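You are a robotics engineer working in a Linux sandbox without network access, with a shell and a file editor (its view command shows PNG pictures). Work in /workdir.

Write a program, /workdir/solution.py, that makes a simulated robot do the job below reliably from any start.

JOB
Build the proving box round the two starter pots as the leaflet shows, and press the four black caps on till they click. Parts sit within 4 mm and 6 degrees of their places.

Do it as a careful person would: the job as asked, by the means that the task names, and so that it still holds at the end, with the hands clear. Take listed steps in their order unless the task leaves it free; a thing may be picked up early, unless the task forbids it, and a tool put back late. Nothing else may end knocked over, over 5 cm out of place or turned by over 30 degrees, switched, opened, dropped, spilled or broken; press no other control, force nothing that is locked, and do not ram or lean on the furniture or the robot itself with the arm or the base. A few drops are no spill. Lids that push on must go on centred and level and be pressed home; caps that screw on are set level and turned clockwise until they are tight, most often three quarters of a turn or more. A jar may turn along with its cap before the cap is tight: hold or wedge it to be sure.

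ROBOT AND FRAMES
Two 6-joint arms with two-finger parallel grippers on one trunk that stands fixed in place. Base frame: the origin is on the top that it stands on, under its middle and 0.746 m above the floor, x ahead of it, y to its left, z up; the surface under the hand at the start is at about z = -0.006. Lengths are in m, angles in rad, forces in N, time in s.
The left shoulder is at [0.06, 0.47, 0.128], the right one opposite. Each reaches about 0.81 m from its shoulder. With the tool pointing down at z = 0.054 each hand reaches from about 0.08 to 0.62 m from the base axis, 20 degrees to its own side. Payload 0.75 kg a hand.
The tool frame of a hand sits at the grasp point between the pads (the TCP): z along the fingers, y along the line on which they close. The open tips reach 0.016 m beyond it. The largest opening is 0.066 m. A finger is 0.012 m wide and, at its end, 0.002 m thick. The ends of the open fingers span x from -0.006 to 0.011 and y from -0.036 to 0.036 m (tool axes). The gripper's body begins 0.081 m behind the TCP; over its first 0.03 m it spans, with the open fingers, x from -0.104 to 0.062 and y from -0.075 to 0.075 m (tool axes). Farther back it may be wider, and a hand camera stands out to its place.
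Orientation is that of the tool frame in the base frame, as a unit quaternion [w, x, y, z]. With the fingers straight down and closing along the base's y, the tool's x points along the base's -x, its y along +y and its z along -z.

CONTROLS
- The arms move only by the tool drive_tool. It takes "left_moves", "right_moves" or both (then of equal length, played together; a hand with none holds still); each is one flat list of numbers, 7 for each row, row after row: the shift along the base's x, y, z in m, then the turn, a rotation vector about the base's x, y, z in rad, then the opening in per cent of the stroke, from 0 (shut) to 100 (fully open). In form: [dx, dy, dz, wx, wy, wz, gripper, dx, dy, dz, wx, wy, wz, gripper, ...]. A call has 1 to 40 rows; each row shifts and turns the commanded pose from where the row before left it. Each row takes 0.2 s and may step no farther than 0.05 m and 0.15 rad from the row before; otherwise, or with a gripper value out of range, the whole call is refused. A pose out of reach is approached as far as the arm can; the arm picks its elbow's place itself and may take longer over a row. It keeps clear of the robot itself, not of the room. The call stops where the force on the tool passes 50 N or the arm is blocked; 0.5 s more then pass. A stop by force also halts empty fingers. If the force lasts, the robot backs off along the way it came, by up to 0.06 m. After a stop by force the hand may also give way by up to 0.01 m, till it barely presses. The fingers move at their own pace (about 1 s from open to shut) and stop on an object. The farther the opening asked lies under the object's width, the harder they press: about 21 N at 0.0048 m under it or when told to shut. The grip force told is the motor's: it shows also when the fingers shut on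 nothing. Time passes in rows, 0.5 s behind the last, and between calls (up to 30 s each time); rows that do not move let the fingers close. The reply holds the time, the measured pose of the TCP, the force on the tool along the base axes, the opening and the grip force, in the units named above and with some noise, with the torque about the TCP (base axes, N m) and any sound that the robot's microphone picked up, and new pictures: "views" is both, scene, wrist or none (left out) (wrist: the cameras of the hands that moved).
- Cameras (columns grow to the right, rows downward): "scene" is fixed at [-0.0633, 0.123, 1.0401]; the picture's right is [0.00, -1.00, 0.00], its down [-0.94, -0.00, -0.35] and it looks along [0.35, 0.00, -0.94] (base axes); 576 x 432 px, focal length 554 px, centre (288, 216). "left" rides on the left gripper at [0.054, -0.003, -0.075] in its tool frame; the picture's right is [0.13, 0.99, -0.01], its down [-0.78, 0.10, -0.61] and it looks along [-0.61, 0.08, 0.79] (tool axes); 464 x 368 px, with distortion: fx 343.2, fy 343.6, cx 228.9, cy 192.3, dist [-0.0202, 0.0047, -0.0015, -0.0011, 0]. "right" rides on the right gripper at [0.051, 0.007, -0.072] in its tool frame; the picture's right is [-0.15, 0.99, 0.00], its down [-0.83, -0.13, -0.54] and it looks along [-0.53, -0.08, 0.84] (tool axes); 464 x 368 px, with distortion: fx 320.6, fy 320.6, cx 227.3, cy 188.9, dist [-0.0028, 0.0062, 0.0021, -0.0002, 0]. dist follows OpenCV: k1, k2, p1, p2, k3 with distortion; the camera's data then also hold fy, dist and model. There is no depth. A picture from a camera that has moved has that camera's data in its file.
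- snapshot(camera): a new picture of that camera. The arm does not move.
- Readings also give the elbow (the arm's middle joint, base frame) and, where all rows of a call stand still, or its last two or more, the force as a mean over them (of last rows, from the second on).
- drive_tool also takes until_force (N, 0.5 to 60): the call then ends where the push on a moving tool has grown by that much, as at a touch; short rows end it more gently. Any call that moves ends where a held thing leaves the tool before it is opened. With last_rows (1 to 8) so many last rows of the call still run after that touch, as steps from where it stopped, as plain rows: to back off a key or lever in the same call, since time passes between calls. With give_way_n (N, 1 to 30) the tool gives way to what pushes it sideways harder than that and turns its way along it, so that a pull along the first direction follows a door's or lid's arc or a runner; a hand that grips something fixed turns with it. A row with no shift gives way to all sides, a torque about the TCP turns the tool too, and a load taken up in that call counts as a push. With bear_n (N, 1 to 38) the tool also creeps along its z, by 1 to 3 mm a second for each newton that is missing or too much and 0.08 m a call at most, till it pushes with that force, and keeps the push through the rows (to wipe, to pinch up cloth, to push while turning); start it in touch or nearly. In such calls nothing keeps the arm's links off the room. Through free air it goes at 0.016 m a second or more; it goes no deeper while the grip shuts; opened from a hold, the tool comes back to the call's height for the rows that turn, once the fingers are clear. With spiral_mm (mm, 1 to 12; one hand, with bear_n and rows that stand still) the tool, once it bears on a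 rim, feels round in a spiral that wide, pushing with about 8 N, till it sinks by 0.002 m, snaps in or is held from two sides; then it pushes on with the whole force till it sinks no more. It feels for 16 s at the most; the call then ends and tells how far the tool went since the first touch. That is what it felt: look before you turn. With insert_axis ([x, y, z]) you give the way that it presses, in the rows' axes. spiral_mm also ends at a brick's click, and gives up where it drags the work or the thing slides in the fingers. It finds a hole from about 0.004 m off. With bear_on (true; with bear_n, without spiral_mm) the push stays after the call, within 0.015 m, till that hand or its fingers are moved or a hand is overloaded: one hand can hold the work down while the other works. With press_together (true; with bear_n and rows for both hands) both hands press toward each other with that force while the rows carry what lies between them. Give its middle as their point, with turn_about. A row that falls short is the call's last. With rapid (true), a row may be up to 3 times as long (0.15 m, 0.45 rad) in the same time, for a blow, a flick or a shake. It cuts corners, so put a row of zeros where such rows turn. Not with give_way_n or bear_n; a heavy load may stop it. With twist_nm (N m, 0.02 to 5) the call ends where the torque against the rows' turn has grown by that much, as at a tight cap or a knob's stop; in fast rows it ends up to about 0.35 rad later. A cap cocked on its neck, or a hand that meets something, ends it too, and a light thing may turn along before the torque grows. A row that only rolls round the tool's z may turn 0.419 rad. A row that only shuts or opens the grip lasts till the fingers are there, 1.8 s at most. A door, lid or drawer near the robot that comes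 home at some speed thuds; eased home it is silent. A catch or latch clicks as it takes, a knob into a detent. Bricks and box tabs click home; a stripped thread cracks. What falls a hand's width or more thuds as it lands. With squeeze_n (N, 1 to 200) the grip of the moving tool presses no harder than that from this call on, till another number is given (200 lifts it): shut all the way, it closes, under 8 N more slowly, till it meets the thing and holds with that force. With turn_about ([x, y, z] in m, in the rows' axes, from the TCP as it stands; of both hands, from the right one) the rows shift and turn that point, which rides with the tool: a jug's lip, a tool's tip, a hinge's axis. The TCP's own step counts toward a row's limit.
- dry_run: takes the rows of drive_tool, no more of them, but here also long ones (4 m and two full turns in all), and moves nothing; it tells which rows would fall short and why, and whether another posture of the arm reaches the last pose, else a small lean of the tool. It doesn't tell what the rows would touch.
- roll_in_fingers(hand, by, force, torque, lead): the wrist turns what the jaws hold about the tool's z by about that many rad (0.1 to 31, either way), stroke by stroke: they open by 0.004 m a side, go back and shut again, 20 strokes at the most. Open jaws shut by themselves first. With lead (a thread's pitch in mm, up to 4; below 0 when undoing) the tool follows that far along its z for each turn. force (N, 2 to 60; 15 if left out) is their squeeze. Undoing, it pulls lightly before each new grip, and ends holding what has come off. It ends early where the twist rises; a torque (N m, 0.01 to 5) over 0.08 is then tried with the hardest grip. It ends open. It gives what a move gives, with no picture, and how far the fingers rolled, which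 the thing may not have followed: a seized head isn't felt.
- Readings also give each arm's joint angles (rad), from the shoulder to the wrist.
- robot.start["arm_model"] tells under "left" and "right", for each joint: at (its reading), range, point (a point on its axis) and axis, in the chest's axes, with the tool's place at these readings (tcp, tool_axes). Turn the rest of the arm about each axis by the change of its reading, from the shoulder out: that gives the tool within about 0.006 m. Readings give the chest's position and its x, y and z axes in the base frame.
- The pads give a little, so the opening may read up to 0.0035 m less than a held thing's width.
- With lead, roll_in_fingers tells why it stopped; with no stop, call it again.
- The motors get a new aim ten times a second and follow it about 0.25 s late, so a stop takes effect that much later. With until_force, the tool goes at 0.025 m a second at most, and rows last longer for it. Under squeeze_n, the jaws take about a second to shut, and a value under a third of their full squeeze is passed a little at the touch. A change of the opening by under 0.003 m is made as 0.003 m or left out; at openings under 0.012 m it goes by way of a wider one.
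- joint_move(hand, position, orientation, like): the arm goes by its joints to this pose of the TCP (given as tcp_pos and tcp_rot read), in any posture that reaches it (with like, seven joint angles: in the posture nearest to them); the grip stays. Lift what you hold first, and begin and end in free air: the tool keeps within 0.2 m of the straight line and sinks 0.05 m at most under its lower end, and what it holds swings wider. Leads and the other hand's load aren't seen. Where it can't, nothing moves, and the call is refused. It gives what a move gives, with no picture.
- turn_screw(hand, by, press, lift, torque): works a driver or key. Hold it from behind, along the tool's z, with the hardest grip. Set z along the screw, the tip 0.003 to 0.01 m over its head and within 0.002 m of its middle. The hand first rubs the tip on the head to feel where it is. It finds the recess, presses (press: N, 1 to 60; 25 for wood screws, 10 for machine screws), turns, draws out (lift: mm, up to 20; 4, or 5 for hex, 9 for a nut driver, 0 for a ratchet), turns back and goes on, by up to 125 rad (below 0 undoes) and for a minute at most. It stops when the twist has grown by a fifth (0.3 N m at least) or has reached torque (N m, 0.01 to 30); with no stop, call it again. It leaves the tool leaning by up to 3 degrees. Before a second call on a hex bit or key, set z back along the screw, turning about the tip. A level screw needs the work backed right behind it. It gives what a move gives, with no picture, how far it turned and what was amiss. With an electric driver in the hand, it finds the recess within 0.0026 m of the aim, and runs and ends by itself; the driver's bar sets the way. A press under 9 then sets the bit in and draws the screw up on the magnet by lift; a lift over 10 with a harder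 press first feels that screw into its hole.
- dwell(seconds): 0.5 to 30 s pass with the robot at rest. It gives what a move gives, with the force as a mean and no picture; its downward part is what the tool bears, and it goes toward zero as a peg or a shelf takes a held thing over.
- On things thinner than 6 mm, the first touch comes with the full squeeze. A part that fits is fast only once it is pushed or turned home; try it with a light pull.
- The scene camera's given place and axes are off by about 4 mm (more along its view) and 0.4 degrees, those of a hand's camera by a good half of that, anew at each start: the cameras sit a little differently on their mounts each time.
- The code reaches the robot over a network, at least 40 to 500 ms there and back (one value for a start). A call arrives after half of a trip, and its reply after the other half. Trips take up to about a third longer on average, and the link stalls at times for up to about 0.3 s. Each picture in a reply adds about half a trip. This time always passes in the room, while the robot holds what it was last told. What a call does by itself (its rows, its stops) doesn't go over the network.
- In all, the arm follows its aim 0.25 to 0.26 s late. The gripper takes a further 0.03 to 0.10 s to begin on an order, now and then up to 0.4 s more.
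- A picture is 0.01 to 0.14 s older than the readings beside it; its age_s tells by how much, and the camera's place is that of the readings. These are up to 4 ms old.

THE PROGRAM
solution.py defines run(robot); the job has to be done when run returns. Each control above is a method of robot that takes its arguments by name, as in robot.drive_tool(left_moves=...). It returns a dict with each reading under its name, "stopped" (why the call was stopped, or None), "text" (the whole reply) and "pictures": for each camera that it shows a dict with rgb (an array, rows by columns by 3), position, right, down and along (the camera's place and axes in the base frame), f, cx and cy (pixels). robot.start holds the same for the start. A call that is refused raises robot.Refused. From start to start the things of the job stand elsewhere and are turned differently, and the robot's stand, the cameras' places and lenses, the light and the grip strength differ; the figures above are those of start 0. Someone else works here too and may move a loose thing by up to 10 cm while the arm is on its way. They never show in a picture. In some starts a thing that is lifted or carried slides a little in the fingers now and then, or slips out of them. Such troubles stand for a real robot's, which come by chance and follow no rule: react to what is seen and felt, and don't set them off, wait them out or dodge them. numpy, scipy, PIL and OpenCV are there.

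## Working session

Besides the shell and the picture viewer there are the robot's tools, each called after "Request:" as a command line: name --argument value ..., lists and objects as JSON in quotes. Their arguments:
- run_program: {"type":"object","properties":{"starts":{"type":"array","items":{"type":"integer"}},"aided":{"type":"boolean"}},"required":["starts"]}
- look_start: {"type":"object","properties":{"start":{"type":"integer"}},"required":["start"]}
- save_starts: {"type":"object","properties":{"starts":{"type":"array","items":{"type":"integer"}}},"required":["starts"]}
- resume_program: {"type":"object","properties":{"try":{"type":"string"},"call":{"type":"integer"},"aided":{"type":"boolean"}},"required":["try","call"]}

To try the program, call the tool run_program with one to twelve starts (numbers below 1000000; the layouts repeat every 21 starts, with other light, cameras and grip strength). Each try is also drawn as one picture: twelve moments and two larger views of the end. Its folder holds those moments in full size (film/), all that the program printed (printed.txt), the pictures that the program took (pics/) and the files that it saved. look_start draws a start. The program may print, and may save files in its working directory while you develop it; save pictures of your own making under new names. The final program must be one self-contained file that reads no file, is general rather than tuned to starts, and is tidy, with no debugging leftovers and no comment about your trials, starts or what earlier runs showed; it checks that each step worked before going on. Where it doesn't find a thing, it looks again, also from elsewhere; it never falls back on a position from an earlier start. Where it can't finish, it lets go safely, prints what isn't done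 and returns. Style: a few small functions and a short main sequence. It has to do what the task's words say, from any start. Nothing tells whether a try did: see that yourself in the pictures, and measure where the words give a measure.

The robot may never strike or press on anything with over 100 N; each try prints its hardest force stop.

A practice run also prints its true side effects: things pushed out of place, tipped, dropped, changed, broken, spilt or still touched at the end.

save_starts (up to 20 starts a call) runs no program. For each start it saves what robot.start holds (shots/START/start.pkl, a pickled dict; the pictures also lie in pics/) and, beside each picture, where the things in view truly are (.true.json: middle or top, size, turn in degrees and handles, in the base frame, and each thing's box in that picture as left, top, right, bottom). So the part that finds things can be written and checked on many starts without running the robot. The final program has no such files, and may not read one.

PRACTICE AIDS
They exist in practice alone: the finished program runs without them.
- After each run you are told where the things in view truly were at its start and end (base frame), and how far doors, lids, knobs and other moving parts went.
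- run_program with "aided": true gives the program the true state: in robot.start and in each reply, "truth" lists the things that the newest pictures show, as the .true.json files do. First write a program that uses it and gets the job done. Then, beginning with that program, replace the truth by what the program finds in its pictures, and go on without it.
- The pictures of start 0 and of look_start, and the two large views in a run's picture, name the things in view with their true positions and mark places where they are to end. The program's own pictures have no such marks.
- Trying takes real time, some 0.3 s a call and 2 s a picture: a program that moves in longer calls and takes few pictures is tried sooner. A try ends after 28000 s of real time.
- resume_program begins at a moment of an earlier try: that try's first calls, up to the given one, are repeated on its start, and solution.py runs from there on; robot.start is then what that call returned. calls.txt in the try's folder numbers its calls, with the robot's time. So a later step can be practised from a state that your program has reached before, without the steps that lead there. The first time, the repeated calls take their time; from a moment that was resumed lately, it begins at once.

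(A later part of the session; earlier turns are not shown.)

```bash
cd /workdir && cat src/a_math.py src/c_world.py src/e_arm.py
```

```text
"""Builds the proving box round the two starter pots with two soft arms.

Every part has a model made of convex pieces. The edges of these models are fitted to the
pictures, and one Kalman filter holds the parts' poses together with the errors of the arms
and cameras. One hand carries a part while the camera of the other one watches it.
"""
import os

os.environ.setdefault("OPENBLAS_NUM_THREADS", "1")

import contextlib
import copy
import functools
import itertools
import math
from types import SimpleNamespace

import cv2
import numpy as np
from scipy.ndimage import distance_transform_edt, map_coordinates
from scipy.optimize import linear_sum_assignment
from scipy.spatial import ConvexHull, cKDTree
from scipy.spatial.transform import Rotation
from scipy.special import ndtr

cv2.setNumThreads(1)

MM = 0.001
DEG = math.pi / 180
EX, EY, EZ = np.eye(3)
RANDOM = np.random.default_rng(0)
norm = np.linalg.norm


class Trouble(Exception):
    """A step did not work."""


# ---------------------------------------------------------------- geometry

def unit(vectors):
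    return vectors / (norm(vectors, axis=-1, keepdims=True) + 1e-12)


def rot(vector):
    return cv2.Rodrigues(np.asarray(vector, float))[0]


def rotvec(matrix):
    return Rotation.from_matrix(matrix[:3, :3]).as_rotvec()


def frame(position=(0, 0, 0), axes=None):
    pose = np.eye(4)
    pose[:3, 3] = position
    if axes is not None:
        pose[:3, :3] = axes
    return pose


def turn(vector):
    return frame(axes=rot(vector))


def inverse(pose):
    return frame(-pose[:3, 3] @ pose[:3, :3], pose[:3, :3].T)


def apply(pose, points):
    return np.asarray(points) @ pose[:3, :3].T + pose[:3, 3]


def difference(goal, pose):
    """The shift and the turn, along and about the base axes, that lead from pose to goal."""
    return np.r_[goal[:3, 3] - pose[:3, 3], rotvec(goal[:3, :3] @ pose[:3, :3].T)]


def stepped(pose, step):
    return frame(pose[:3, 3] + step[:3], rot(step[3:]) @ pose[:3, :3])


def raised(pose, height):
    return frame(height * EZ) @ pose


def backed(pose, distance):
    return pose @ frame(-distance * EZ)


def heading(pose):
    return math.atan2(pose[1, 0], pose[0, 0])


def adjoint(pose):
    x, y, z = pose[:3, 3]
    matrix = np.zeros((6, 6))
    matrix[:3, :3] = matrix[3:, 3:] = pose[:3, :3]
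    matrix[:3, 3:] = np.array([[0, -z, y], [z, 0, -x], [-y, x, 0]]) @ pose[:3, :3]
    return matrix


# ---------------------------------------------------------------- kinematics

UPPER_ARM, FOREARM, HAND = np.array([0.0595, 0, 0.3]), 0.3, 0.1998
JOINT_AXES = (2, 1, 1, 2, 1, 2)
JOINT_PLACES = ((0, 0, 0), (0, 0, 0), UPPER_ARM, (0, 0, FOREARM), (0, 0, 0), (0, 0, 0))
DOWN = np.diag([-1.0, 1.0, -1.0])


def joint_frames(shoulder, angles):
    """The frames of the six joints and, last, of the tool."""
    pose, frames = frame(shoulder), []
    for (x, y, z), axis, angle in zip(JOINT_PLACES, JOINT_AXES, angles):
        c, s = math.cos(angle), math.sin(angle)
        if axis == 2:
            pose = pose @ [[c, -s, 0, x], [s, c, 0, y], [0, 0, 1, z], [0, 0, 0, 1]]
        else:
            pose = pose @ [[c, 0, s, x], [0, 1, 0, y], [-s, 0, c, z], [0, 0, 0, 1]]
        frames.append(pose)
    return frames + [pose @ frame(HAND * EZ)]


def tool_pose(shoulder, angles):
    return joint_frames(shoulder, angles)[-1]


def jacobian(shoulder, angles, point=(0, 0, 0)):
    frames = joint_frames(shoulder, angles)
    axes = np.array([pose[:3, axis] for pose, axis in zip(frames, JOINT_AXES)])
    levers = point - np.array([pose[:3, 3] for pose in frames[:6]])
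    return np.hstack([np.cross(axes, levers), axes]).T


def joint_angles(shoulder, pose):
    """The elbow-up posture that puts the tool at pose, or None."""
    x, y, z = pose[:3, 3] - HAND * pose[:3, 2] - shoulder
    upper, crook = math.hypot(*UPPER_ARM), math.atan2(UPPER_ARM[0], UPPER_ARM[2])
    cosine = (x * x + y * y + z * z - upper ** 2 - FOREARM ** 2) / (2 * upper * FOREARM)
    if abs(cosine) > 1:
        return None
    bend, waist = math.acos(cosine), math.atan2(y, x)
    pitch = math.atan2(math.hypot(x, y), z) - math.atan2(FOREARM * math.sin(bend), upper + FOREARM * cosine)
    wrist = (rot(EZ * waist) @ rot(EY * (pitch + bend))).T @ pose[:3, :3]
    return np.array([waist, pitch - crook, bend + crook, math.atan2(wrist[1, 2], wrist[0, 2]),
                     math.atan2(math.hypot(wrist[0, 2], wrist[1, 2]), wrist[2, 2]),
                     math.atan2(wrist[2, 1], -wrist[2, 0])])


def gravity_torques(shoulder, angles):
    """Roughly what the arm's own weight puts on each joint."""
    frames = joint_frames(shoulder, angles)
    masses = ((1, (0.02, 0, 0.22), 0.8), (2, (0, 0, 0.19), 0.73), (5, (-0.01, 0, 0.09), 0.87))
    torques = np.zeros(6)
    for link, middle, mass in masses:
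        for joint in range(link + 1):
            lever = apply(frames[link], middle) - frames[joint][:3, 3]
            axis = frames[joint][:3, JOINT_AXES[joint]]
            torques[joint] += 9.81 * mass * (lever[0] * axis[1] - lever[1] * axis[0])
    return torques


# ---------------------------------------------------------------- what is known, and how well

class Numbers:
    """Some uncertain numbers that take up a slot of the filter's state."""

    def __init__(self, world, value, spread):
        self.world, self.value = world, np.array(value, float)
        size = len(world.covariance)
        self.slot = slice(size, size + len(spread))
        world.covariance = np.pad(world.covariance, (0, len(spread)))
        world.unknowns.append(self)
        self.loosen(spread)

    def loosen(self, spread, axes=None):
        root = np.diag(spread) if axes is None else axes @ np.diag(spread)
        self.world.covariance[self.slot, self.slot] += root @ root.T

    def derive(self, rows):
        """From now on the errors of these numbers are rows times the state's errors."""
        covariance = self.world.covariance
        covariance[self.slot] = rows @ covariance
        covariance[:, self.slot] = covariance @ rows.T

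    def rows(self):
        return np.eye(len(self.world.covariance))[self.slot]

    def nudged(self, value, step):
        return value + step


class Link(Numbers):
    """An uncertain rigid offset."""

    def __init__(self, world, pose=np.eye(4), spread=np.zeros(6)):
        super().__init__(world, pose, spread)

    def nudged(self, value, step):
        return value @ frame(step[:3], rot(step[3:]))

    def extend(self, pose, motion):
        pose = pose @ self.value
        if motion is not None:
            motion[:, self.slot] += adjoint(pose)
        return pose


class Offset:
    """A rigid offset that is known."""

    def __init__(self, pose):
        self.value = pose

    def extend(self, pose, motion):
        return pose @ self.value


class Posture:
    """An arm's joint readings; each joint is off by a constant and sags under its load."""

    def __init__(self, shoulder, errors, readings):
        self.shoulder, self.errors, self.readings = shoulder, errors, readings
        self.effect = np.hstack([np.eye(6), np.diag(gravity_torques(shoulder, readings))])
        self.basis = self.tool = self.rates = None

    @property
    def angles(self):
        return self.readings + self.effect @ self.errors.value

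    def extend(self, pose, motion):
        if self.basis is not self.errors.value:
            self.basis, self.tool = self.errors.value, tool_pose(self.shoulder, self.angles)
            self.rates = jacobian(self.shoulder, self.angles) @ self.effect
        if motion is not None:
            motion[:, self.errors.slot] += self.rates
        return self.tool


class Body:
    """Something whose pose is the end of a chain of postures, links and offsets."""

    def __init__(self, world, chain, shape=None, sized=False):
        self.world, self.chain, self.shape, self.sized = world, chain, shape, sized

    def locate(self, motion=None):
        pose = np.eye(4)
        for item in self.chain:
            pose = item.extend(pose, motion)
        return pose

    pose = property(locate)

    @property
    def scale(self):
        return self.world.scale if self.sized else 1.0

    @property
    def middle(self):
        return apply(self.pose, self.shape.middle * self.scale)

    def motion(self):
        """How the body moves (a twist in the base frame) with each number of the state."""
        motion = np.zeros((6, len(self.world.covariance)))
        self.locate(motion)
        return motion

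    def loosen(self, shift, twist, about=None):
        """Adds doubt (mm, degrees) along and about the axes of a frame: by default level, at the origin."""
        about = frame(self.pose[:3, 3]) if about is None else about
        spread = np.r_[np.broadcast_to(shift, 3) * MM, np.broadcast_to(twist, 3) * DEG]
        self.chain[-1].loosen(spread, adjoint(inverse(self.pose) @ about))

    def put(self, pose, parent):
        """Says that the body is at pose and moves with parent."""
        link = self.chain[-1]
        self.chain, link.value = parent.chain + [link], inverse(parent.pose) @ pose
        link.derive(0 * link.rows())

    def attach(self, parent):
        """Lets the body move with parent from now on; what is known of it stays."""
        pose, link = self.pose, self.chain[-1]
        link.derive(adjoint(inverse(pose)) @ (self.motion() - parent.motion()))
        self.chain, link.value = parent.chain + [link], inverse(parent.pose) @ pose

    def cloud(self):
        return apply(self.pose, self.shape.cloud * self.scale)

    def frozen(self):
        return SimpleNamespace(body=self, shape=self.shape, pose=self.pose, scale=self.scale)


CELL = 0.015
CELLS = np.moveaxis(np.mgrid[:60, :113, :23], 0, -1) * CELL + (-0.09, -0.84, 0.03)
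OVER_FEET = (abs(abs(CELLS[..., 1]) - 0.47) < 0.12) & (CELLS[..., 0] < 0.19)
OVERHEAD = (abs(CELLS[..., 1]) < 0.59) & (CELLS[..., 0] < 0.52) & (CELLS[..., 2] > 0.28)


def room_round(free):
    """How far the free room reaches round each cell."""
    return distance_transform_edt(free | OVER_FEET | OVERHEAD, CELL) - CELL / 2


class World:
    """The state of the Kalman filter and the bodies that are known to be there."""

    def __init__(self):
        self.covariance, self.unknowns = np.zeros((0, 0)), []
        self.size = Numbers(self, [1.0], [0.05])
        self.table = Body(self, [Link(self, frame(-5 * MM * EZ), (0, 0, 6 * MM, 0.0005, 0.0005, 0))])
        self.bodies, self.arms, self.lost, self.clicks = [], [], None, 0
        self.clutter, self.off_kit = np.zeros(CELLS.shape[:3]), np.inf
        self.off_unknown, self.off_clutter = room_round(False), np.ones(CELLS.shape[:3])

    @property
    def scale(self):
        return self.size.value[0]

    def lose(self, body, reason):
        """Forgets a body but for the place where it was last, and gives the trouble to raise."""
        self.bodies, self.lost = [other for other in self.bodies if other is not body], body.middle * (1, 1, 0)
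        return Trouble(reason)

    def remember(self):
        return [item.value for item in self.unknowns], self.covariance.copy()

    def recall(self, memory, step=None):
        values, covariance = memory
        self.covariance = covariance.copy()
        for item, value in zip(self.unknowns, values):
            item.value = value if step is None else item.nudged(value, step[item.slot])


def cast(solids, eye, rays):
    """What rays from eye meet first among frozen bodies."""
    hit = SimpleNamespace(reach=np.full(len(rays), np.inf), solid=np.full(len(rays), -1),
                          piece=np.full(len(rays), -1), material=np.zeros(len(rays), int),
                          normal=np.tile(EZ, (len(rays), 1)))
    for number, solid in enumerate(solids):
        shape, axes = solid.shape, solid.pose[:3, :3]
        reach, plane = shape.cast((eye - solid.pose[:3, 3]) @ axes / solid.scale, rays @ axes / solid.scale)
        nearer = np.flatnonzero(reach < hit.reach)
        if len(nearer):
            plane = plane[nearer]
            hit.reach[nearer], hit.solid[nearer], hit.piece[nearer] = reach[nearer], number, shape.owner[plane]
            hit.material[nearer] = shape.materials[shape.owner[plane]]
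            hit.normal[nearer] = shape.planes[plane, :3] @ axes.T
    return hit


# ---------------------------------------------------------------- the arms

SLACK = np.array([0.3 * MM] * 3 + [0.0015] * 3)
PLAY = np.array([5.2, 4.6, 4.5, 3, 3, 5]) / 1000
JUMP = np.array([4, 6, 5.5, 6, 7, 8]) / 1000
STIFFNESS = np.array([43, 225, 215, 78, 48, 10.4])
LOWEST = np.array([-2.0, -1.2, 0.5, -2.0, 0.25, -2.95])
HIGHEST = np.array([2.0, 1.17, 2.7, 2.0, 2.12, 2.95])
RESERVE = np.array([0.1, 0.04, 0.14, 0.1, 0.06, 0.1])
STROKE, ALOFT = 0.066, 0.33
PINCH, TIP = np.array([[3, 0, 10], [3, 0, 17]]) * MM


class ArmModel:
    """Where an arm, its fingers and its camera truly are."""

    def __init__(self, world, name, start):
        self.world, self.name = world, name
        model = start["arm_model"][name]
        self.shoulder = np.add(model["point"][1], (0, 0, start["chest position"][2]))
        sign = np.sign(model["axis"][0][2])
        self.signs = np.array([sign, 1, 1, sign, 1, sign])
        self.errors = Numbers(world, np.zeros(12), [0.015, 0.015, 0.025, 0.04, 0.03, 0.03] + [0.003] * 3 + [0.01] * 3)
        self.posture = Posture(self.shoulder, self.errors, self.readings(start))
        self.slack = Link(world, spread=SLACK)
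        self.hand = Body(world, [self, self.slack])
        mount = inverse(tool_pose(self.shoulder, self.posture.readings)) @ camera_pose(start["pictures"][name])
        self.mount = Link(world, mount, [2 * MM, 2 * MM, 3 * MM] + [0.005] * 3)
        self.read(start)
        world.arms.append(self)

    def extend(self, pose, motion):
        return self.posture.extend(pose, motion)

    def readings(self, reply):
        """The joint angles, refined by the tool's position, which is told more finely."""
        angles = np.delete(reply[self.name + "_joint angles"], 2) * self.signs
        position = tool_pose(self.shoulder, angles)[:3, 3]
        rates = jacobian(self.shoulder, angles, position)[:3]
        return angles + rates.T @ np.linalg.solve(rates @ rates.T + 0.01 * np.eye(3),
                                                  reply[self.name + "_tcp_pos"] - position)

    def read(self, reply):
        readings = self.readings(reply)
        kept = math.exp(-norm(readings - self.posture.readings) / 0.5)
        self.world.covariance[self.slack.slot] *= kept
        self.world.covariance[:, self.slack.slot] *= kept
        self.slack.value = stepped(frame(), kept * difference(self.slack.value, frame()))
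        self.slack.loosen(SLACK * math.sqrt(1 - kept ** 2))
        self.posture = Posture(self.shoulder, self.errors, readings)
        self.gap = reply[self.name + "_finger_gap"]
        frames = joint_frames(self.shoulder, self.posture.angles)
        self.limbs = [Body(self.world, [Offset(frames[joint])], shape) for joint, shape in LIMBS.items()]
        self.limbs += self.fingers_at(self.posture, self.slack)

    def fingers_at(self, *chain):
        return [Body(self.world, [*chain, Offset(frame(side * self.gap / 2 * EY))], shape)
                for side, shape in FINGERS.items()]

    def as_read(self, angles):
        readings = angles + self.posture.readings - self.posture.angles
        return readings + angles - Posture(self.shoulder, self.errors, readings).angles

    def solve(self, pose):
        """The true joint angles for a pose of the tool, or None. The last of their range is kept for a held part."""
        angles, reserve = joint_angles(self.shoulder, pose), RESERVE * bool(self.held)
        return angles if angles is not None and (np.maximum(LOWEST - angles, angles - HIGHEST) < reserve).all() else None

    def view_of(self, picture, lasting=False):
        """The picture as a view. A lasting view stays valid when the arm has moved on."""
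        slack = self.slack
        if lasting:
            slack = Link(self.world, self.slack.value)
            slack.derive(self.slack.rows())
        self.view = View(self, slack, picture)
        return self.view


class Arm(ArmModel):
    """Drives an arm whose joints sag, trail their aims, and move in small jumps."""

    def __init__(self, robot, world, name):
        super().__init__(world, name, robot.start)
        self.robot, self.held, self.opening = robot, None, STROKE
        self.aim = tool_pose(self.shoulder, self.aim_for(self.posture.readings))
        self.view_of(robot.start["pictures"][name])
        self.intent, self.stops = [], []
        self.home = self.solve(frame((0.3, 0.95 * self.shoulder[1], ALOFT), DOWN))

    @property
    def other(self):
        return next(arm for arm in self.world.arms if arm is not self)

    def aim_for(self, readings, ways=0):
        """The aim under which joints that go these ways (-1 to 1) come to rest at these readings."""
        torques = gravity_torques(self.shoulder, readings)
        return readings + (PLAY + 0.0008 * abs(torques)) * ways - 0.0026 * torques

    def look(self, lasting=False):
        return self.view_of(self.send([], views="wrist")["pictures"][self.name], lasting)

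    def send(self, aims, **options):
        """Leads the aim through these joint angles, a row or more for each."""
        rows, percent = [], 100 * self.opening / STROKE
        for pose in (tool_pose(self.shoulder, angles) for angles in aims):
            step = difference(pose, self.aim)
            count = 1 + int(max(norm(step[:3]) / 0.049, norm(step[3:]) / 0.149))
            rows += [[*(step / count).tolist(), percent]] * count
            self.aim = pose
        rows.append([0, 0, 0, 0, 0, 0, percent])
        for first in range(0, len(rows), 40):
            reply = self.robot.drive_tool(**{self.name + "_moves": sum(rows[first:first + 40], [])}, **options)
            self.heed(reply)
        return reply

    def heed(self, reply):
        gap, sounds = self.gap, str(reply.get("heard"))
        for arm in self.world.arms:
            arm.read(reply)
        self.world.clicks += sounds.count("snap") + sounds.count("click") - sounds.count("pop")
        slipped = self.held and (self.gap < min(0.7 * MM, gap - MM) or "left the tool" in reply["text"])
        if slipped or reply["stopped"] or "out of reach" in reply["text"]:
            self.aim = tool_pose(self.shoulder, self.aim_for(self.posture.readings))
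            if slipped:
                part, self.held = self.held, None
                raise self.world.lose(part, "it slipped out of the fingers")
            self.stops.append(self.posture.angles)
            raise Trouble(f"the {self.name} arm was stopped: {reply['stopped'] or 'out of reach'}")

    def follow(self, path, free=True):
        """Goes through true joint angles. In free air, where the joints end tells where the aim truly is."""
        before = last = self.posture.readings
        ways, aims = np.zeros(6), []
        for goal in map(self.as_read, path):
            ways, last = np.clip(ways + (goal - last) / 0.0015, -1, 1), goal
            aims.append(self.aim_for(goal, ways))
        self.send(aims)
        if free:
            now = self.posture.readings
            possible = np.clip(aims[-1], self.aim_for(now, -1.3), self.aim_for(now, 1.3))
            likely = np.where((abs(ways) > 0.9) & (abs(now - before) > 0.001), self.aim_for(now, ways), possible)
            self.aim = tool_pose(self.shoulder, aims[-1] + np.clip(0.4 * (likely - aims[-1]), -0.02, 0.02))

    def traverse(self, path):
        """Follows a way through free air. Where it is stopped, the arm goes back the way it came."""
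        way, stops = np.vstack([self.posture.angles, path]), len(self.stops)
        try:
            self.follow(path)
        finally:
            if len(self.stops) > stops:
                self.follow(way[norm(way - self.posture.angles, axis=1).argmin()::-1])

    def glide(self, goal, pace=12 * MM, free=True):
        """Moves the hand along a straight line, slowing down at the end."""
        start, unslack = self.hand.pose, inverse(self.slack.value)
        step = difference(goal, start)
        length = max(norm(step[:3]), 0.15 * norm(step[3:]))
        path = [joint_angles(self.shoulder, stepped(start, share * step) @ unslack) for share in eased(length / pace)]
        if any(angles is None for angles in path):
            raise Trouble("out of reach")
        self.follow(path, free)

    def settle_at(self, goal, point, tolerances, height=0.0, tries=4, yaw=0.0):
        """Corrects the hand till a point of it is where a dip by height would bring it to goal.

        The tolerances hold along and about the base axes turned by yaw.
        """
        scales = np.kron(np.eye(2), rot(-EZ * yaw)) / tolerances[:, None]
        for _ in range(tries):
            pose, angles = self.hand.pose @ frame(point), self.posture.angles
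            rates, weights = jacobian(self.shoulder, angles, pose[:3, 3]), np.eye(6)
            weights[:, 2] = -rates[:, 1] / rates[2, 1]
            error = scales @ (weights @ difference(goal @ frame(point), pose) - (0, 0, height, 0, 0, 0))
            if norm(error) < 1:
                break
            self.follow([angles + surest_step(scales @ weights @ rates, error)])

    def dip(self, depth, point, further=0.0):
        """Lowers a point of the hand by the shoulder alone, so that the other joints stay put, then further on plumb."""
        angles = self.posture.angles
        rates = jacobian(self.shoulder, angles, apply(self.hand.pose, point))
        swing, plumb = -np.eye(6)[1] / rates[2, 1], -np.linalg.inv(rates)[:, 2]
        stages = (depth + further) * eased(abs(depth + further) / (5 * MM))
        self.follow([angles + min(stage, depth) * swing + max(stage - depth, 0) * plumb for stage in stages], free=False)

    def bear(self, hardest, point):
        """Lets a point of the hand push straight down, harder and harder till a click is heard, and eases off."""
        rest, clicks = self.aim_for(self.posture.readings), self.world.clicks
        give = -jacobian(self.shoulder, self.posture.angles, apply(self.hand.pose, point))[2] / STIFFNESS
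        for force in np.arange(3, hardest + 1, 3):
            self.send([rest + force * give])
            if self.world.clicks != clicks:
                break
        self.send([rest + 0.6 * force * give, rest + 0.3 * force * give, self.aim_for(self.posture.readings)])

    def open_to(self, opening):
        self.opening = min(opening, STROKE)
        self.send([])


def surest_step(rates, error):
    """The step that mends an error best, given that each joint that moves adds an error of its own."""
    choices = []
    for used in list(itertools.product((0, 1), repeat=6))[1:]:
        step = np.linalg.solve((rates * used).T @ (rates * used) + 100 * np.eye(6), error @ rates * used)
        scatter = used * (0.002 ** 2 + 0.5 * np.maximum(JUMP - abs(step), 0) ** 2)
        choices.append((norm(rates @ step - error) ** 2 + (rates ** 2 @ scatter).sum(), step))
    return min(choices, key=lambda choice: choice[0])[1]


def eased(rows):
    """Shares of a way that takes so many rows at full pace, with a soft start and end."""
    count = 1 + int(1.5 * rows + min(2 * rows, 1.5))
    return (1 - np.cos(np.pi * np.arange(1, count + 1) / count)) / 2
```

```bash
cd /workdir && cat src/d_vision.py src/f_plan.py
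```

```text
# ---------------------------------------------------------------- pictures

OPPONENTS = np.array([[1 / 3, 1 / 3, 1 / 3], [1, -1, 0], [0, 1, -1]], np.float32)
PEAKS = 6


def camera_pose(picture):
    left, _, right = np.linalg.svd(np.c_[picture["right"], picture["down"], picture["along"]])
    return frame(picture["position"], left @ right)


class View(Body):
    """A picture of a hand's camera without its lens distortion, and where it was taken."""

    def __init__(self, arm, slack, picture):
        super().__init__(arm.world, [arm.posture, slack, arm.mount])
        self.focal = np.array([picture["f"], picture.get("fy", picture["f"])])
        self.centre = np.array([picture["cx"], picture["cy"]]) - 0.5
        self.size = np.array(picture["rgb"].shape[1::-1])
        lens = np.r_[np.c_[np.diag(self.focal), self.centre], [EZ]]
        maps = cv2.initUndistortRectifyMap(lens, np.array(picture.get("dist", np.zeros(5)), float), None, lens,
                                           self.size.tolist(), cv2.CV_32FC1)
        self.rgb = cv2.remap(picture["rgb"], *maps, cv2.INTER_CUBIC, borderMode=cv2.BORDER_REPLICATE)
        self.arm, self.fingers = arm, arm.fingers_at(arm.posture, slack)
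        self.robot = self.fingers + [body for other in arm.world.arms if other is not arm for body in other.limbs]
        smooth = colours_of(self.rgb)[::3]
        self.grain = np.median(abs(smooth[:, 2:] - smooth[:, :-2]), axis=(0, 1)) * 0.75 + 0.001

    def colours(self):
        """The picture in log opponent colours, with the black fingers as the standard."""
        colours = colours_of(self.rgb)
        return colours + np.float32((-1.6, 0.03, -0.02) - np.median(colours[self.covered(self.fingers)][::9], axis=0))

    def covered(self, bodies, border=1):
        """The pixels that these bodies take up."""
        mask, toward = np.zeros(self.rgb.shape[:2], np.uint8), inverse(self.pose)[2]
        for body in bodies:
            for item in body.shape.pieces:
                corners = apply(body.pose, item.corners * body.scale)
                if (corners @ toward[:3] + toward[3]).min() > 5 * MM:
                    cv2.fillConvexPoly(mask, cv2.convexHull(np.rint(self.project(corners)).astype(np.int32)), 1)
        return cv2.dilate(mask, np.ones((border, border), np.uint8)) > 0

    def project(self, points):
        local = apply(inverse(self.pose), points)
        return local[..., :2] / np.maximum(local[..., 2:], 1e-4) * self.focal + self.centre

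    def rays(self, pixels):
        return unit(np.c_[(pixels - self.centre) / self.focal, np.ones(len(pixels))]) @ self.pose[:3, :3].T

    def shows(self, pixels, border=3):
        return ((pixels > border) & (pixels < self.size - 1 - border)).all(-1)

    def sample(self, pixels):
        grid = pixels.reshape(len(pixels), -1, 2).astype(np.float32)
        values = cv2.remap(np.float32(self.rgb), grid, None, cv2.INTER_LINEAR, borderMode=cv2.BORDER_REPLICATE)
        return values.reshape(*pixels.shape[:-1], 3)

    def scenery(self, body=None):
        """All that can hide something in this view; body comes first."""
        others = [other for other in self.world.bodies + self.robot if other is not body and other.shape is not PANE]
        return [item.frozen() for item in ([body] if body else []) + others]


def colours_of(rgb):
    return np.log(cv2.GaussianBlur(np.float32(rgb), (0, 0), 1.1) + 10) @ OPPONENTS.T


def shaded(material, normal):
    """The colour of a material on a face that looks this way."""
    return COLOURS[material] + 0.45 * (np.maximum(normal[..., 2:], 0) - 1) * EX


def subset(record, chosen):
    return SimpleNamespace(**{name: values[chosen] for name, values in vars(record).items()})


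def joined(records):
    return SimpleNamespace(**{name: np.concatenate([vars(item)[name] for item in records])
                              for name in vars(records[0])})


# ---------------------------------------------------------------- fitting edges

def facing_edges(view, body):
    """The points on the body's outline and creases that lie in the picture."""
    shape, pose = body.shape, body.pose
    index = shape.contour(apply(inverse(pose), view.pose[:3, 3]) / body.scale)
    points = apply(pose, shape.points[index] * body.scale)
    pixels = view.project(points)
    strides = view.project(points + shape.strides[index] @ pose[:3, :3].T * 0.01) - pixels
    edges = SimpleNamespace(index=index, points=points, pixels=pixels, length=100 * norm(strides, axis=1),
                            along=unit(strides), across=unit(strides[:, ::-1] * (-1, 1)))
    return subset(edges, view.shows(pixels) & (edges.length > 0.5))


def visible_edges(view, body):
    """The edge points that nothing hides, with the change of colour to be expected across them."""
    edges, eye = facing_edges(view, body), view.pose[:3, 3]
    count = len(edges.index)
    rays = view.rays(np.vstack([edges.pixels - 1.2 * edges.across, edges.pixels + 1.2 * edges.across]))
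    hit = cast(view.scenery(body) if count else [], eye, rays)
    toward = np.tile(edges.points - eye, (2, 1))
    beyond = np.minimum(hit.reach, 9)[:, None] * rays - toward
    own = (hit.solid == 0) & (hit.piece == np.tile(body.shape.owner[body.shape.faces[edges.index, 0]], 2))
    level = abs((beyond * hit.normal).sum(1)) < 0.3 * MM
    clear = own | level | ((beyond * hit.normal).sum(1) < 0) & ((beyond * rays).sum(1) > -3 * MM) | (hit.solid < 0)
    material, normal = hit.material.reshape(2, count), hit.normal.reshape(2, count, 3)
    alike = material[0] == material[1]
    flush = alike & level.reshape(2, count).all(0) & ((normal[0] * normal[1]).sum(1) > 0.8)
    colour = shaded(material, normal)
    edges.change, edges.doubt = colour[1] - colour[0], np.hypot(*COLOUR_SPREADS[material])
    edges.weight = np.minimum(edges.length / 5, 1) * np.where(alike, 0.4, 1)
    edges.stretch = np.clip(edges.length, 3, 9)
    if body.shape is PANE:
        inward = np.diff(own.reshape(2, count).astype(float), axis=0).T
        edges.change, edges.doubt = inward * (-0.2, -0.09, -0.02), np.tile((0.15, 0.05, 0.15), (count, 1))
        edges.stretch[:] = 18
        flush |= alike
    return subset(edges, own.reshape(2, count).any(0) & clear.reshape(2, count).all(0) & ~flush)


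def find_peaks(view, edges, reach):
    """Adds the places and strengths of the picture's likeliest edges across each model point."""
    steps = np.arange(-reach - 3, reach + 3.1, 0.5)
    sideways = np.linspace(-0.5, 0.5, 1 + int(max(edges.stretch.max(), 9) / 2)) * edges.stretch[:, None]
    pixels = (edges.pixels[:, None, None] + steps[:, None, None] * edges.across[:, None, None]
              + sideways[:, None, :, None] * edges.along[:, None, None])
    profile = cv2.GaussianBlur(view.sample(pixels).mean(2), (9, 1), 1.4)
    slope = (profile[:, 2:] - profile[:, :-2])[:, 4:-4]
    level = cv2.blur(profile, (25, 1))[:, 5:-5] + 10
    size = norm(slope @ OPPONENTS.T / view.grain, axis=2)
    before, here, after = size[:, :-2], size[:, 1:-1], size[:, 2:]
    places = steps[6:-6] + 0.25 * (after - before) / np.maximum(2 * here - before - after, 1e-6)
    change = (slope / level)[:, 1:-1] @ OPPONENTS.T
    power = ((change / view.grain) ** 2).sum(2) * np.maximum(edges.stretch[:, None] / 9, 1)
    probe = change / edges.doubt[:, None] ** 2
    agreement = (probe * edges.change[:, None]).sum(2) / (norm(probe * edges.doubt[:, None], axis=2) + 1e-9)
    strength = (0.7 * power ** 2 / (power ** 2 + 200) + 0.3 * power / (power + 200)) * np.minimum(2 * ndtr(agreement), 1)
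    strength *= (here > before) & (here >= after)
    best = np.argsort(-strength, axis=1)[:, :PEAKS + int(reach / 5)]
    edges.strengths = np.take_along_axis(strength, best, 1).astype(np.float32)
    edges.places = np.clip(np.take_along_axis(places, best, 1), -99, 99).astype(np.float32)


def pixel_rates(view, body, edges):
    """How far each edge point moves across its edge with each number of the state."""
    pose = view.pose
    local = apply(inverse(pose), edges.points)
    gains = edges.across * view.focal / local[:, 2:]
    gains = np.c_[gains, -(gains * local[:, :2]).sum(1) / local[:, 2]] @ pose[:3, :3].T
    rates = np.hstack([gains, np.cross(edges.points, gains)]) @ (body.motion() - view.motion())
    if body.sized:
        rates[:, body.world.size.slot] += (gains * (edges.points - body.pose[:3, 3])).sum(1, keepdims=True) / body.scale
    return rates, norm(gains, axis=1)


def expected_edges(views, bodies, modes):
    """The visible edge points of each body in each view, and what they would tell about the modes."""
    for view, body in itertools.product(views, bodies):
        edges = visible_edges(view, body)
        if len(edges.index):
            rates, pixels_per_metre = pixel_rates(view, body, edges)
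            lines = body.shape.lines[edges.index]
            shared = np.maximum(np.bincount(lines, edges.weight)[lines], 3)
            bias = 0.25 ** 2 + (0.15 * MM * pixels_per_metre) ** 2
            edges.rates, edges.precision = rates @ modes, edges.weight / (0.4 ** 2 + 0.5 * shared * bias)
            yield view, edges


def measure(views, bodies, modes, reach=None):
    """The expected edge points, each with the picture's edges near it."""
    pairs = list(expected_edges(views, bodies, modes))
    if not pairs:
        return None
    if reach is None:
        reach = int(np.clip(3 * max(np.quantile(norm(edges.rates, axis=1), 0.9) for _, edges in pairs), 4, 60))
    for view, edges in pairs:
        find_peaks(view, edges, reach)
    return joined([edges for _, edges in pairs])


def matches(edges, shifts, width):
    """For shifted edge points: how well they meet the picture's edges, and where those are."""
    pulls = edges.strengths * np.exp(-0.5 * np.minimum(((edges.places - shifts[..., None].astype(np.float32))
                                                        / width) ** 2, 50))
    sharp = pulls * pulls + 1e-12
    return pulls.max(-1), (sharp * edges.places).sum(-1) / sharp.sum(-1)


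def settle(edges, guesses, origin, widths, weight):
    """Moves each guess to the best fit nearby; also gives the fits' precision matrices."""
    for width in widths:
        quality, goals = matches(edges, (guesses - origin) @ edges.rates.T, width)
        weighted = (weight * quality / (quality + 0.15))[:, None] * edges.rates.T / max(width, 1) ** 2
        precisions = np.eye(len(origin)) + weighted @ edges.rates
        guesses = np.linalg.solve(precisions, weighted @ (goals + edges.rates @ origin)[..., None])[..., 0]
    return guesses, precisions


def best_guess(edges):
    """Searches all that the filter holds possible for the best fit."""
    count = edges.rates.shape[1]
    blur = np.quantile(norm(edges.rates, axis=1), 0.9)
    share = min(1, 350 / len(edges.index))
    edges = subset(edges, RANDOM.random(len(edges.index)) < share)
    width = np.clip(blur / 4, 1, 3.5)
    guesses = RANDOM.standard_normal((int(np.clip(40 * blur ** 2, 100, 6000)), count))
    guesses *= RANDOM.uniform(0.3, 1.3, (len(guesses), 1))
    table = matches(edges, np.arange(-64, 65)[:, None] * np.ones(len(edges.index)), width)[0]
    cells = np.clip(guesses @ edges.rates.T + 64.5, 0, 128).astype(int)
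    scores = table[cells, np.arange(len(edges.index))] @ edges.weight
    guesses = np.vstack([np.zeros(count), guesses[np.argsort(-scores)[:int(np.clip(5 * blur, 6, 40))]]])
    guesses = settle(edges, guesses, np.zeros(count), np.geomspace(width + 0.5, 0.9, 7), edges.weight)[0]
    scores = matches(edges, guesses @ edges.rates.T, 0.9)[0] @ edges.weight / share - 0.5 * (guesses ** 2).sum(1)
    return guesses[scores.argmax()]


def free_modes(views, bodies):
    """The independent ways, each of one standard deviation, in which the state can change these views."""
    world = bodies[0].world
    motions = [item.motion() for item in [*views, *bodies]]
    rows = np.vstack([world.size.rows() * 0.1] + [motion - motions[0] for motion in motions[1:]])
    values, vectors = np.linalg.eigh(rows @ world.covariance @ rows.T)
    keep = values >= min(1e-9, values[-1])
    return world.covariance @ rows.T @ vectors[:, keep] / np.sqrt(values[keep])


def fit(views, bodies, needed=0.45):
    """Fits the bodies to the views and updates the filter if enough of their edges are found."""
    world = bodies[0].world
    memory, modes = world.remember(), free_modes(views, bodies)
    result = SimpleNamespace(good=False, support=0.0, amount=0.0, surprise=0.0)
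    edges = measure(views, bodies, modes)
    if edges is None or edges.weight.sum() < 4:
        return result
    guess, origin = best_guess(edges), np.zeros(modes.shape[1])
    for _ in range(3):
        if abs(edges.rates @ (guess - origin)).max() > 1.5:
            world.recall(memory, modes @ guess)
            edges, origin = measure(views, bodies, modes, 5), guess
        if edges is None:
            world.recall(memory)
            return result
        (guess,), (precision,) = settle(edges, guess[None], origin, (1.3, 1.0, 0.8), edges.precision)
    result.amount, result.surprise = edges.weight.sum(), norm(guess)
    result.support = matches(edges, edges.rates @ (guess - origin), 1.0)[0] @ edges.weight / result.amount
    result.good = result.support >= needed and result.amount >= 4
    world.recall(memory, modes @ guess if result.good else None)
    if result.good:
        world.covariance -= modes @ (np.eye(len(guess)) - np.linalg.inv(precision)) @ modes.T
    return result


# ---------------------------------------------------------------- finding ways and viewpoints

POLE = 0.035  # The room taken by the scene camera's pole, which rises from the origin and leans back.
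FOOT = (0.11, 0.075)  # The radius and the height of the room that an arm keeps clear round its own foot.
TOO_CROWDED = 0.8


def arm_cloud(arm, angles, gap):
    """Points all over an arm in some posture, and the room that each of them should have."""
    frames = joint_frames(arm.shoulder, angles)
    fingers = np.vstack([shape.cloud + side * gap / 2 * EY for side, shape in FINGERS.items()])
    limbs = np.vstack([apply(frames[joint], shape.cloud) for joint, shape in LIMBS.items()])
    wanted = np.r_[4 * MM - 0.1 * fingers[:, 2], np.minimum(0.11 * norm(limbs - frames[6][:3, 3], axis=1), 30 * MM)]
    return np.vstack([apply(frames[6], fingers), limbs]), wanted


def holders(world):
    """Points on each of the holders from which a part has been taken."""
    return [apply(body.origin, HOLDER.cloud) for body in world.bodies if body.shape in RACKED and body.origin is not None]


class Room:
    """All that an arm and what it holds must keep off."""

    def __init__(self, arm, ignore=None):
        world, other = arm.world, arm.other
        postures = [other.home] if ignore else [other.posture.angles, *other.intent]
        clouds = [body.cloud() for body in world.bodies if body not in (ignore, arm.held)] + holders(world)
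        self.arm, self.floor = arm, world.table.pose[2, 3] + MAT_TOP * MM * world.scale
        self.things = cKDTree(np.vstack(clouds + [-EZ]), balanced_tree=False)
        self.other = cKDTree(np.vstack([arm_cloud(other, angles, other.gap)[0] for angles in postures]))
        self.load = np.zeros((0, 3)) if ignore or not arm.held else apply(inverse(arm.hand.pose), arm.held.cloud()[::3])

    def near(self, part, pose):
        """The same room, with a lower floor if the part rests on the bare table in this pose."""
        room = copy.copy(self)
        room.floor = min(self.floor, apply(pose, part.shape.corners * part.scale)[:, 2].min())
        return room

    def crowding(self, angles, gap, extra=0.0):
        """0 where the arm has all the room it wants, 1 where it touches something."""
        (points, wanted), tool = arm_cloud(self.arm, angles, gap), tool_pose(self.arm.shoulder, angles)
        if points[:, 2].min() < self.floor - MM:
            return 1.0
        points = np.vstack([points, apply(tool, self.load)])
        wanted = np.r_[wanted, np.full(len(self.load), 5 * MM)] + extra
        off_foot = (np.c_[norm((points - self.arm.shoulder)[:, :2], axis=1), points[:, 2]] - FOOT).max(1)
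        room = np.minimum.reduce([self.things.query(points, distance_upper_bound=0.035 + extra)[0] - MM,
                                  self.other.query(points, distance_upper_bound=0.06 + extra)[0] - 0.025,
                                  0.7 * (points[:, 2] - self.floor) + 0.5 * MM,
                                  np.where(norm(points - tool[:3, 3], axis=1) < 0.2, 0.7 * off_foot, 1),
                                  np.hypot(np.maximum(points[:, 0], 0), points[:, 1]) - POLE])
        return max(1 - (room / wanted).min(), self.misgiving(angles, points, wanted))

    def misgiving(self, angles, points, wanted):
        """The crowding by what may be there: in unseen room, where clutter shows, or where the arm was stopped."""
        world, cells = self.arm.world, (points - CELLS[0, 0, 0]).T / CELL
        unknown, clutter = (np.maximum(1 - map_coordinates(room, cells, order=1, mode="nearest") / wanted, 0).sum()
                            for room in (world.off_unknown, world.off_clutter))
        stops = [0.78 - norm(angles - stop) ** 2 for stop in self.arm.stops]
        return max(0.68 * unknown / (unknown + 10), 0.78 * clutter / (clutter + 1), *stops)


def joint_path(arm, corners, pace=1.0):
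    """Rows that lead through these postures."""
    corners = np.array(corners)
    lengths = [max(norm(step[:3] * (0.5, 0.45, 0.35)) / 0.045, norm(difference(*poses)[3:]) / 0.13, abs(step).max() / 0.2)
               for step, poses in zip(np.diff(corners, axis=0),
                                      itertools.pairwise(tool_pose(arm.shoulder, angles) for angles in corners))]
    marks = np.r_[0, np.cumsum(lengths)] / pace + 1e-9 * np.arange(len(corners))
    return np.array([np.interp(eased(marks[-1]) * marks[-1], marks, column) for column in corners.T]).T


def lifted(arm, angles, height, inward):
    """The posture with the wrist higher up and nearer to the shoulder."""
    pose = raised(tool_pose(arm.shoulder, angles), height)
    for pull in np.arange(inward, inward + 0.2, 0.02):
        above = joint_angles(arm.shoulder, frame(-pull * rot(EZ * angles[0])[:, 0]) @ pose)
        if above is not None and above[2] > LOWEST[2]:
            above[3:] += np.round((angles - above)[3:] / (2 * np.pi)) * 2 * np.pi
            return np.clip(above, LOWEST, HIGHEST)
    return angles


def path_crowding(room, path, limit):
    places = np.array([tool_pose(room.arm.shoulder, angles)[:3, 3] for angles in path])
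    from_ends = np.minimum(norm(places - places[0], axis=1), norm(places - places[-1], axis=1))
    worst = 0.0
    for angles, distance in zip(path, from_ends):
        if worst < limit and distance > 5 * MM:
            worst = max(worst, room.crowding(angles, max(room.arm.gap, room.arm.opening), min(0.3 * distance, 20 * MM)))
    return worst


def clear_way(arm, goal, tries):
    """The lowest clear way to a posture, or None. A narrow way is gone slowly."""
    room, start = Room(arm), arm.posture.angles
    rise = tool_pose(arm.shoulder, goal)[2, 3] - arm.hand.pose[2, 3]
    best, least = None, TOO_CROWDED
    for attempt in range(tries):
        height = min(0.03 * attempt, RANDOM.uniform(0.1, 0.25))
        inward = RANDOM.uniform(0, 0.15, 2) * (attempt > 4) * (RANDOM.random(2) < 0.6)
        aside = np.clip(start + RANDOM.normal(0, (0.3, 0.1, 0.1, 0.3, 0.3, 0.5)), LOWEST, HIGHEST) if attempt > 30 else start
        corners = [start, aside, lifted(arm, aside, max(height + min(rise, 0), 0) + max(rise, 0), inward[0]),
                   lifted(arm, goal, max(height - max(rise, 0), 0) - min(rise, 0), inward[1]), goal]
        crowding = path_crowding(room, joint_path(arm, corners), least)
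        if crowding < least:
            best, least = joint_path(arm, corners, 1 if crowding < 0.55 else 0.3), crowding
        if least <= 0.01 * attempt:
            break
    return best


def reach_any(arm, goals):
    """Takes the empty hand to the first of a few postures to which there is a clear way."""
    arm.opening = STROKE
    for goal in itertools.islice(goals, 6):
        path = clear_way(arm, goal, 20)
        if path is not None:
            arm.traverse(path)
            return True
    return False


def travel(arm, goal):
    path = None if goal is None else clear_way(arm, goal, 120)
    if path is None:
        if Room(arm).crowding(arm.posture.angles, STROKE) > TOO_CROWDED:
            arm.glide(raised(arm.hand.pose, 0.03))
        raise Trouble(f"no clear way for the {arm.name} arm")
    arm.traverse(path)


def park(arm):
    arm.intent = []
    if abs(arm.home - arm.posture.angles).max() > 0.1:
        travel(arm, arm.home)


def make_room(arm):
    """Parks the other arm; where this one stands in its way, this one goes first."""
    try:
        park(arm.other)
    except Trouble:
        park(arm)
        park(arm.other)


def viewpoints(arm, focus, distances, slopes, tries=600):
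    """Clear postures from which the hand's camera has focus before it, beyond the fingertips."""
    room, sight = Room(arm), unit(np.array([-0.6, 0, 0.8]))
    for _ in range(tries):
        axes = (rot(EZ * RANDOM.uniform(0, 2 * np.pi)) @ rot(EY * RANDOM.uniform(*slopes) * DEG)
                @ rot(EZ * RANDOM.uniform(0, 2 * np.pi)) @ DOWN @ rot(EY * math.asin(0.6)))
        angles = arm.solve(frame(focus - axes @ (sight * RANDOM.uniform(*distances) + arm.mount.value[:3, 3]), axes))
        if angles is not None and abs(angles[3]) < 1.4 and room.crowding(angles, STROKE, 15 * MM) == 0:
            yield angles


def doubt(part, seat, view=None):
    """How far off the part's feet may lie against what they go into, once the view has been used."""
    world, rows, guides = part.world, [], [guide.part for guide, _ in seat.guides] or [seat.ground]
    for point in apply(part.pose, part.feet):
        motion = part.motion() - min(guides, key=lambda body: norm(body.pose[:3, 3] - point)).motion()
        rows.append((motion[:3] + np.cross(motion[3:].T, point).T) * [[1], [1], [0.3]])
    rows = np.vstack(rows)
    variance = np.einsum("ij,ij", rows @ world.covariance, rows)
    if view:
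        modes = free_modes([view], [part, *seat.landmarks])
        precision = np.eye(modes.shape[1])
        for _, edges in expected_edges([view], [part, *seat.landmarks], modes):
            precision += edges.rates.T * edges.precision @ edges.rates
        rows = rows @ modes
        variance -= np.einsum("ij,ij", rows - rows @ np.linalg.inv(precision), rows)
    return math.sqrt(max(variance, 0) / len(part.feet))


def watch(arm, part, seat):
    """Takes the arm to where its camera tells most about the part's place against the seat."""
    def promise(angles):
        view, posture = copy.copy(arm.view), Posture(arm.shoulder, arm.errors, arm.as_read(angles))
        view.chain = [posture, arm.slack, arm.mount]
        view.robot = arm.fingers_at(posture) + arm.other.limbs
        return doubt(part, seat, view) * (1 + 0.03 * norm(angles - arm.posture.angles))

    focus = (part.middle + part.pose[:3, 3]) / 2
    return any(reach_any(arm, sorted(itertools.islice(viewpoints(arm, focus, distances, (15, 80)), 25), key=promise))
               for distances in ((0.17, 0.3), (0.3, 0.5)))
```

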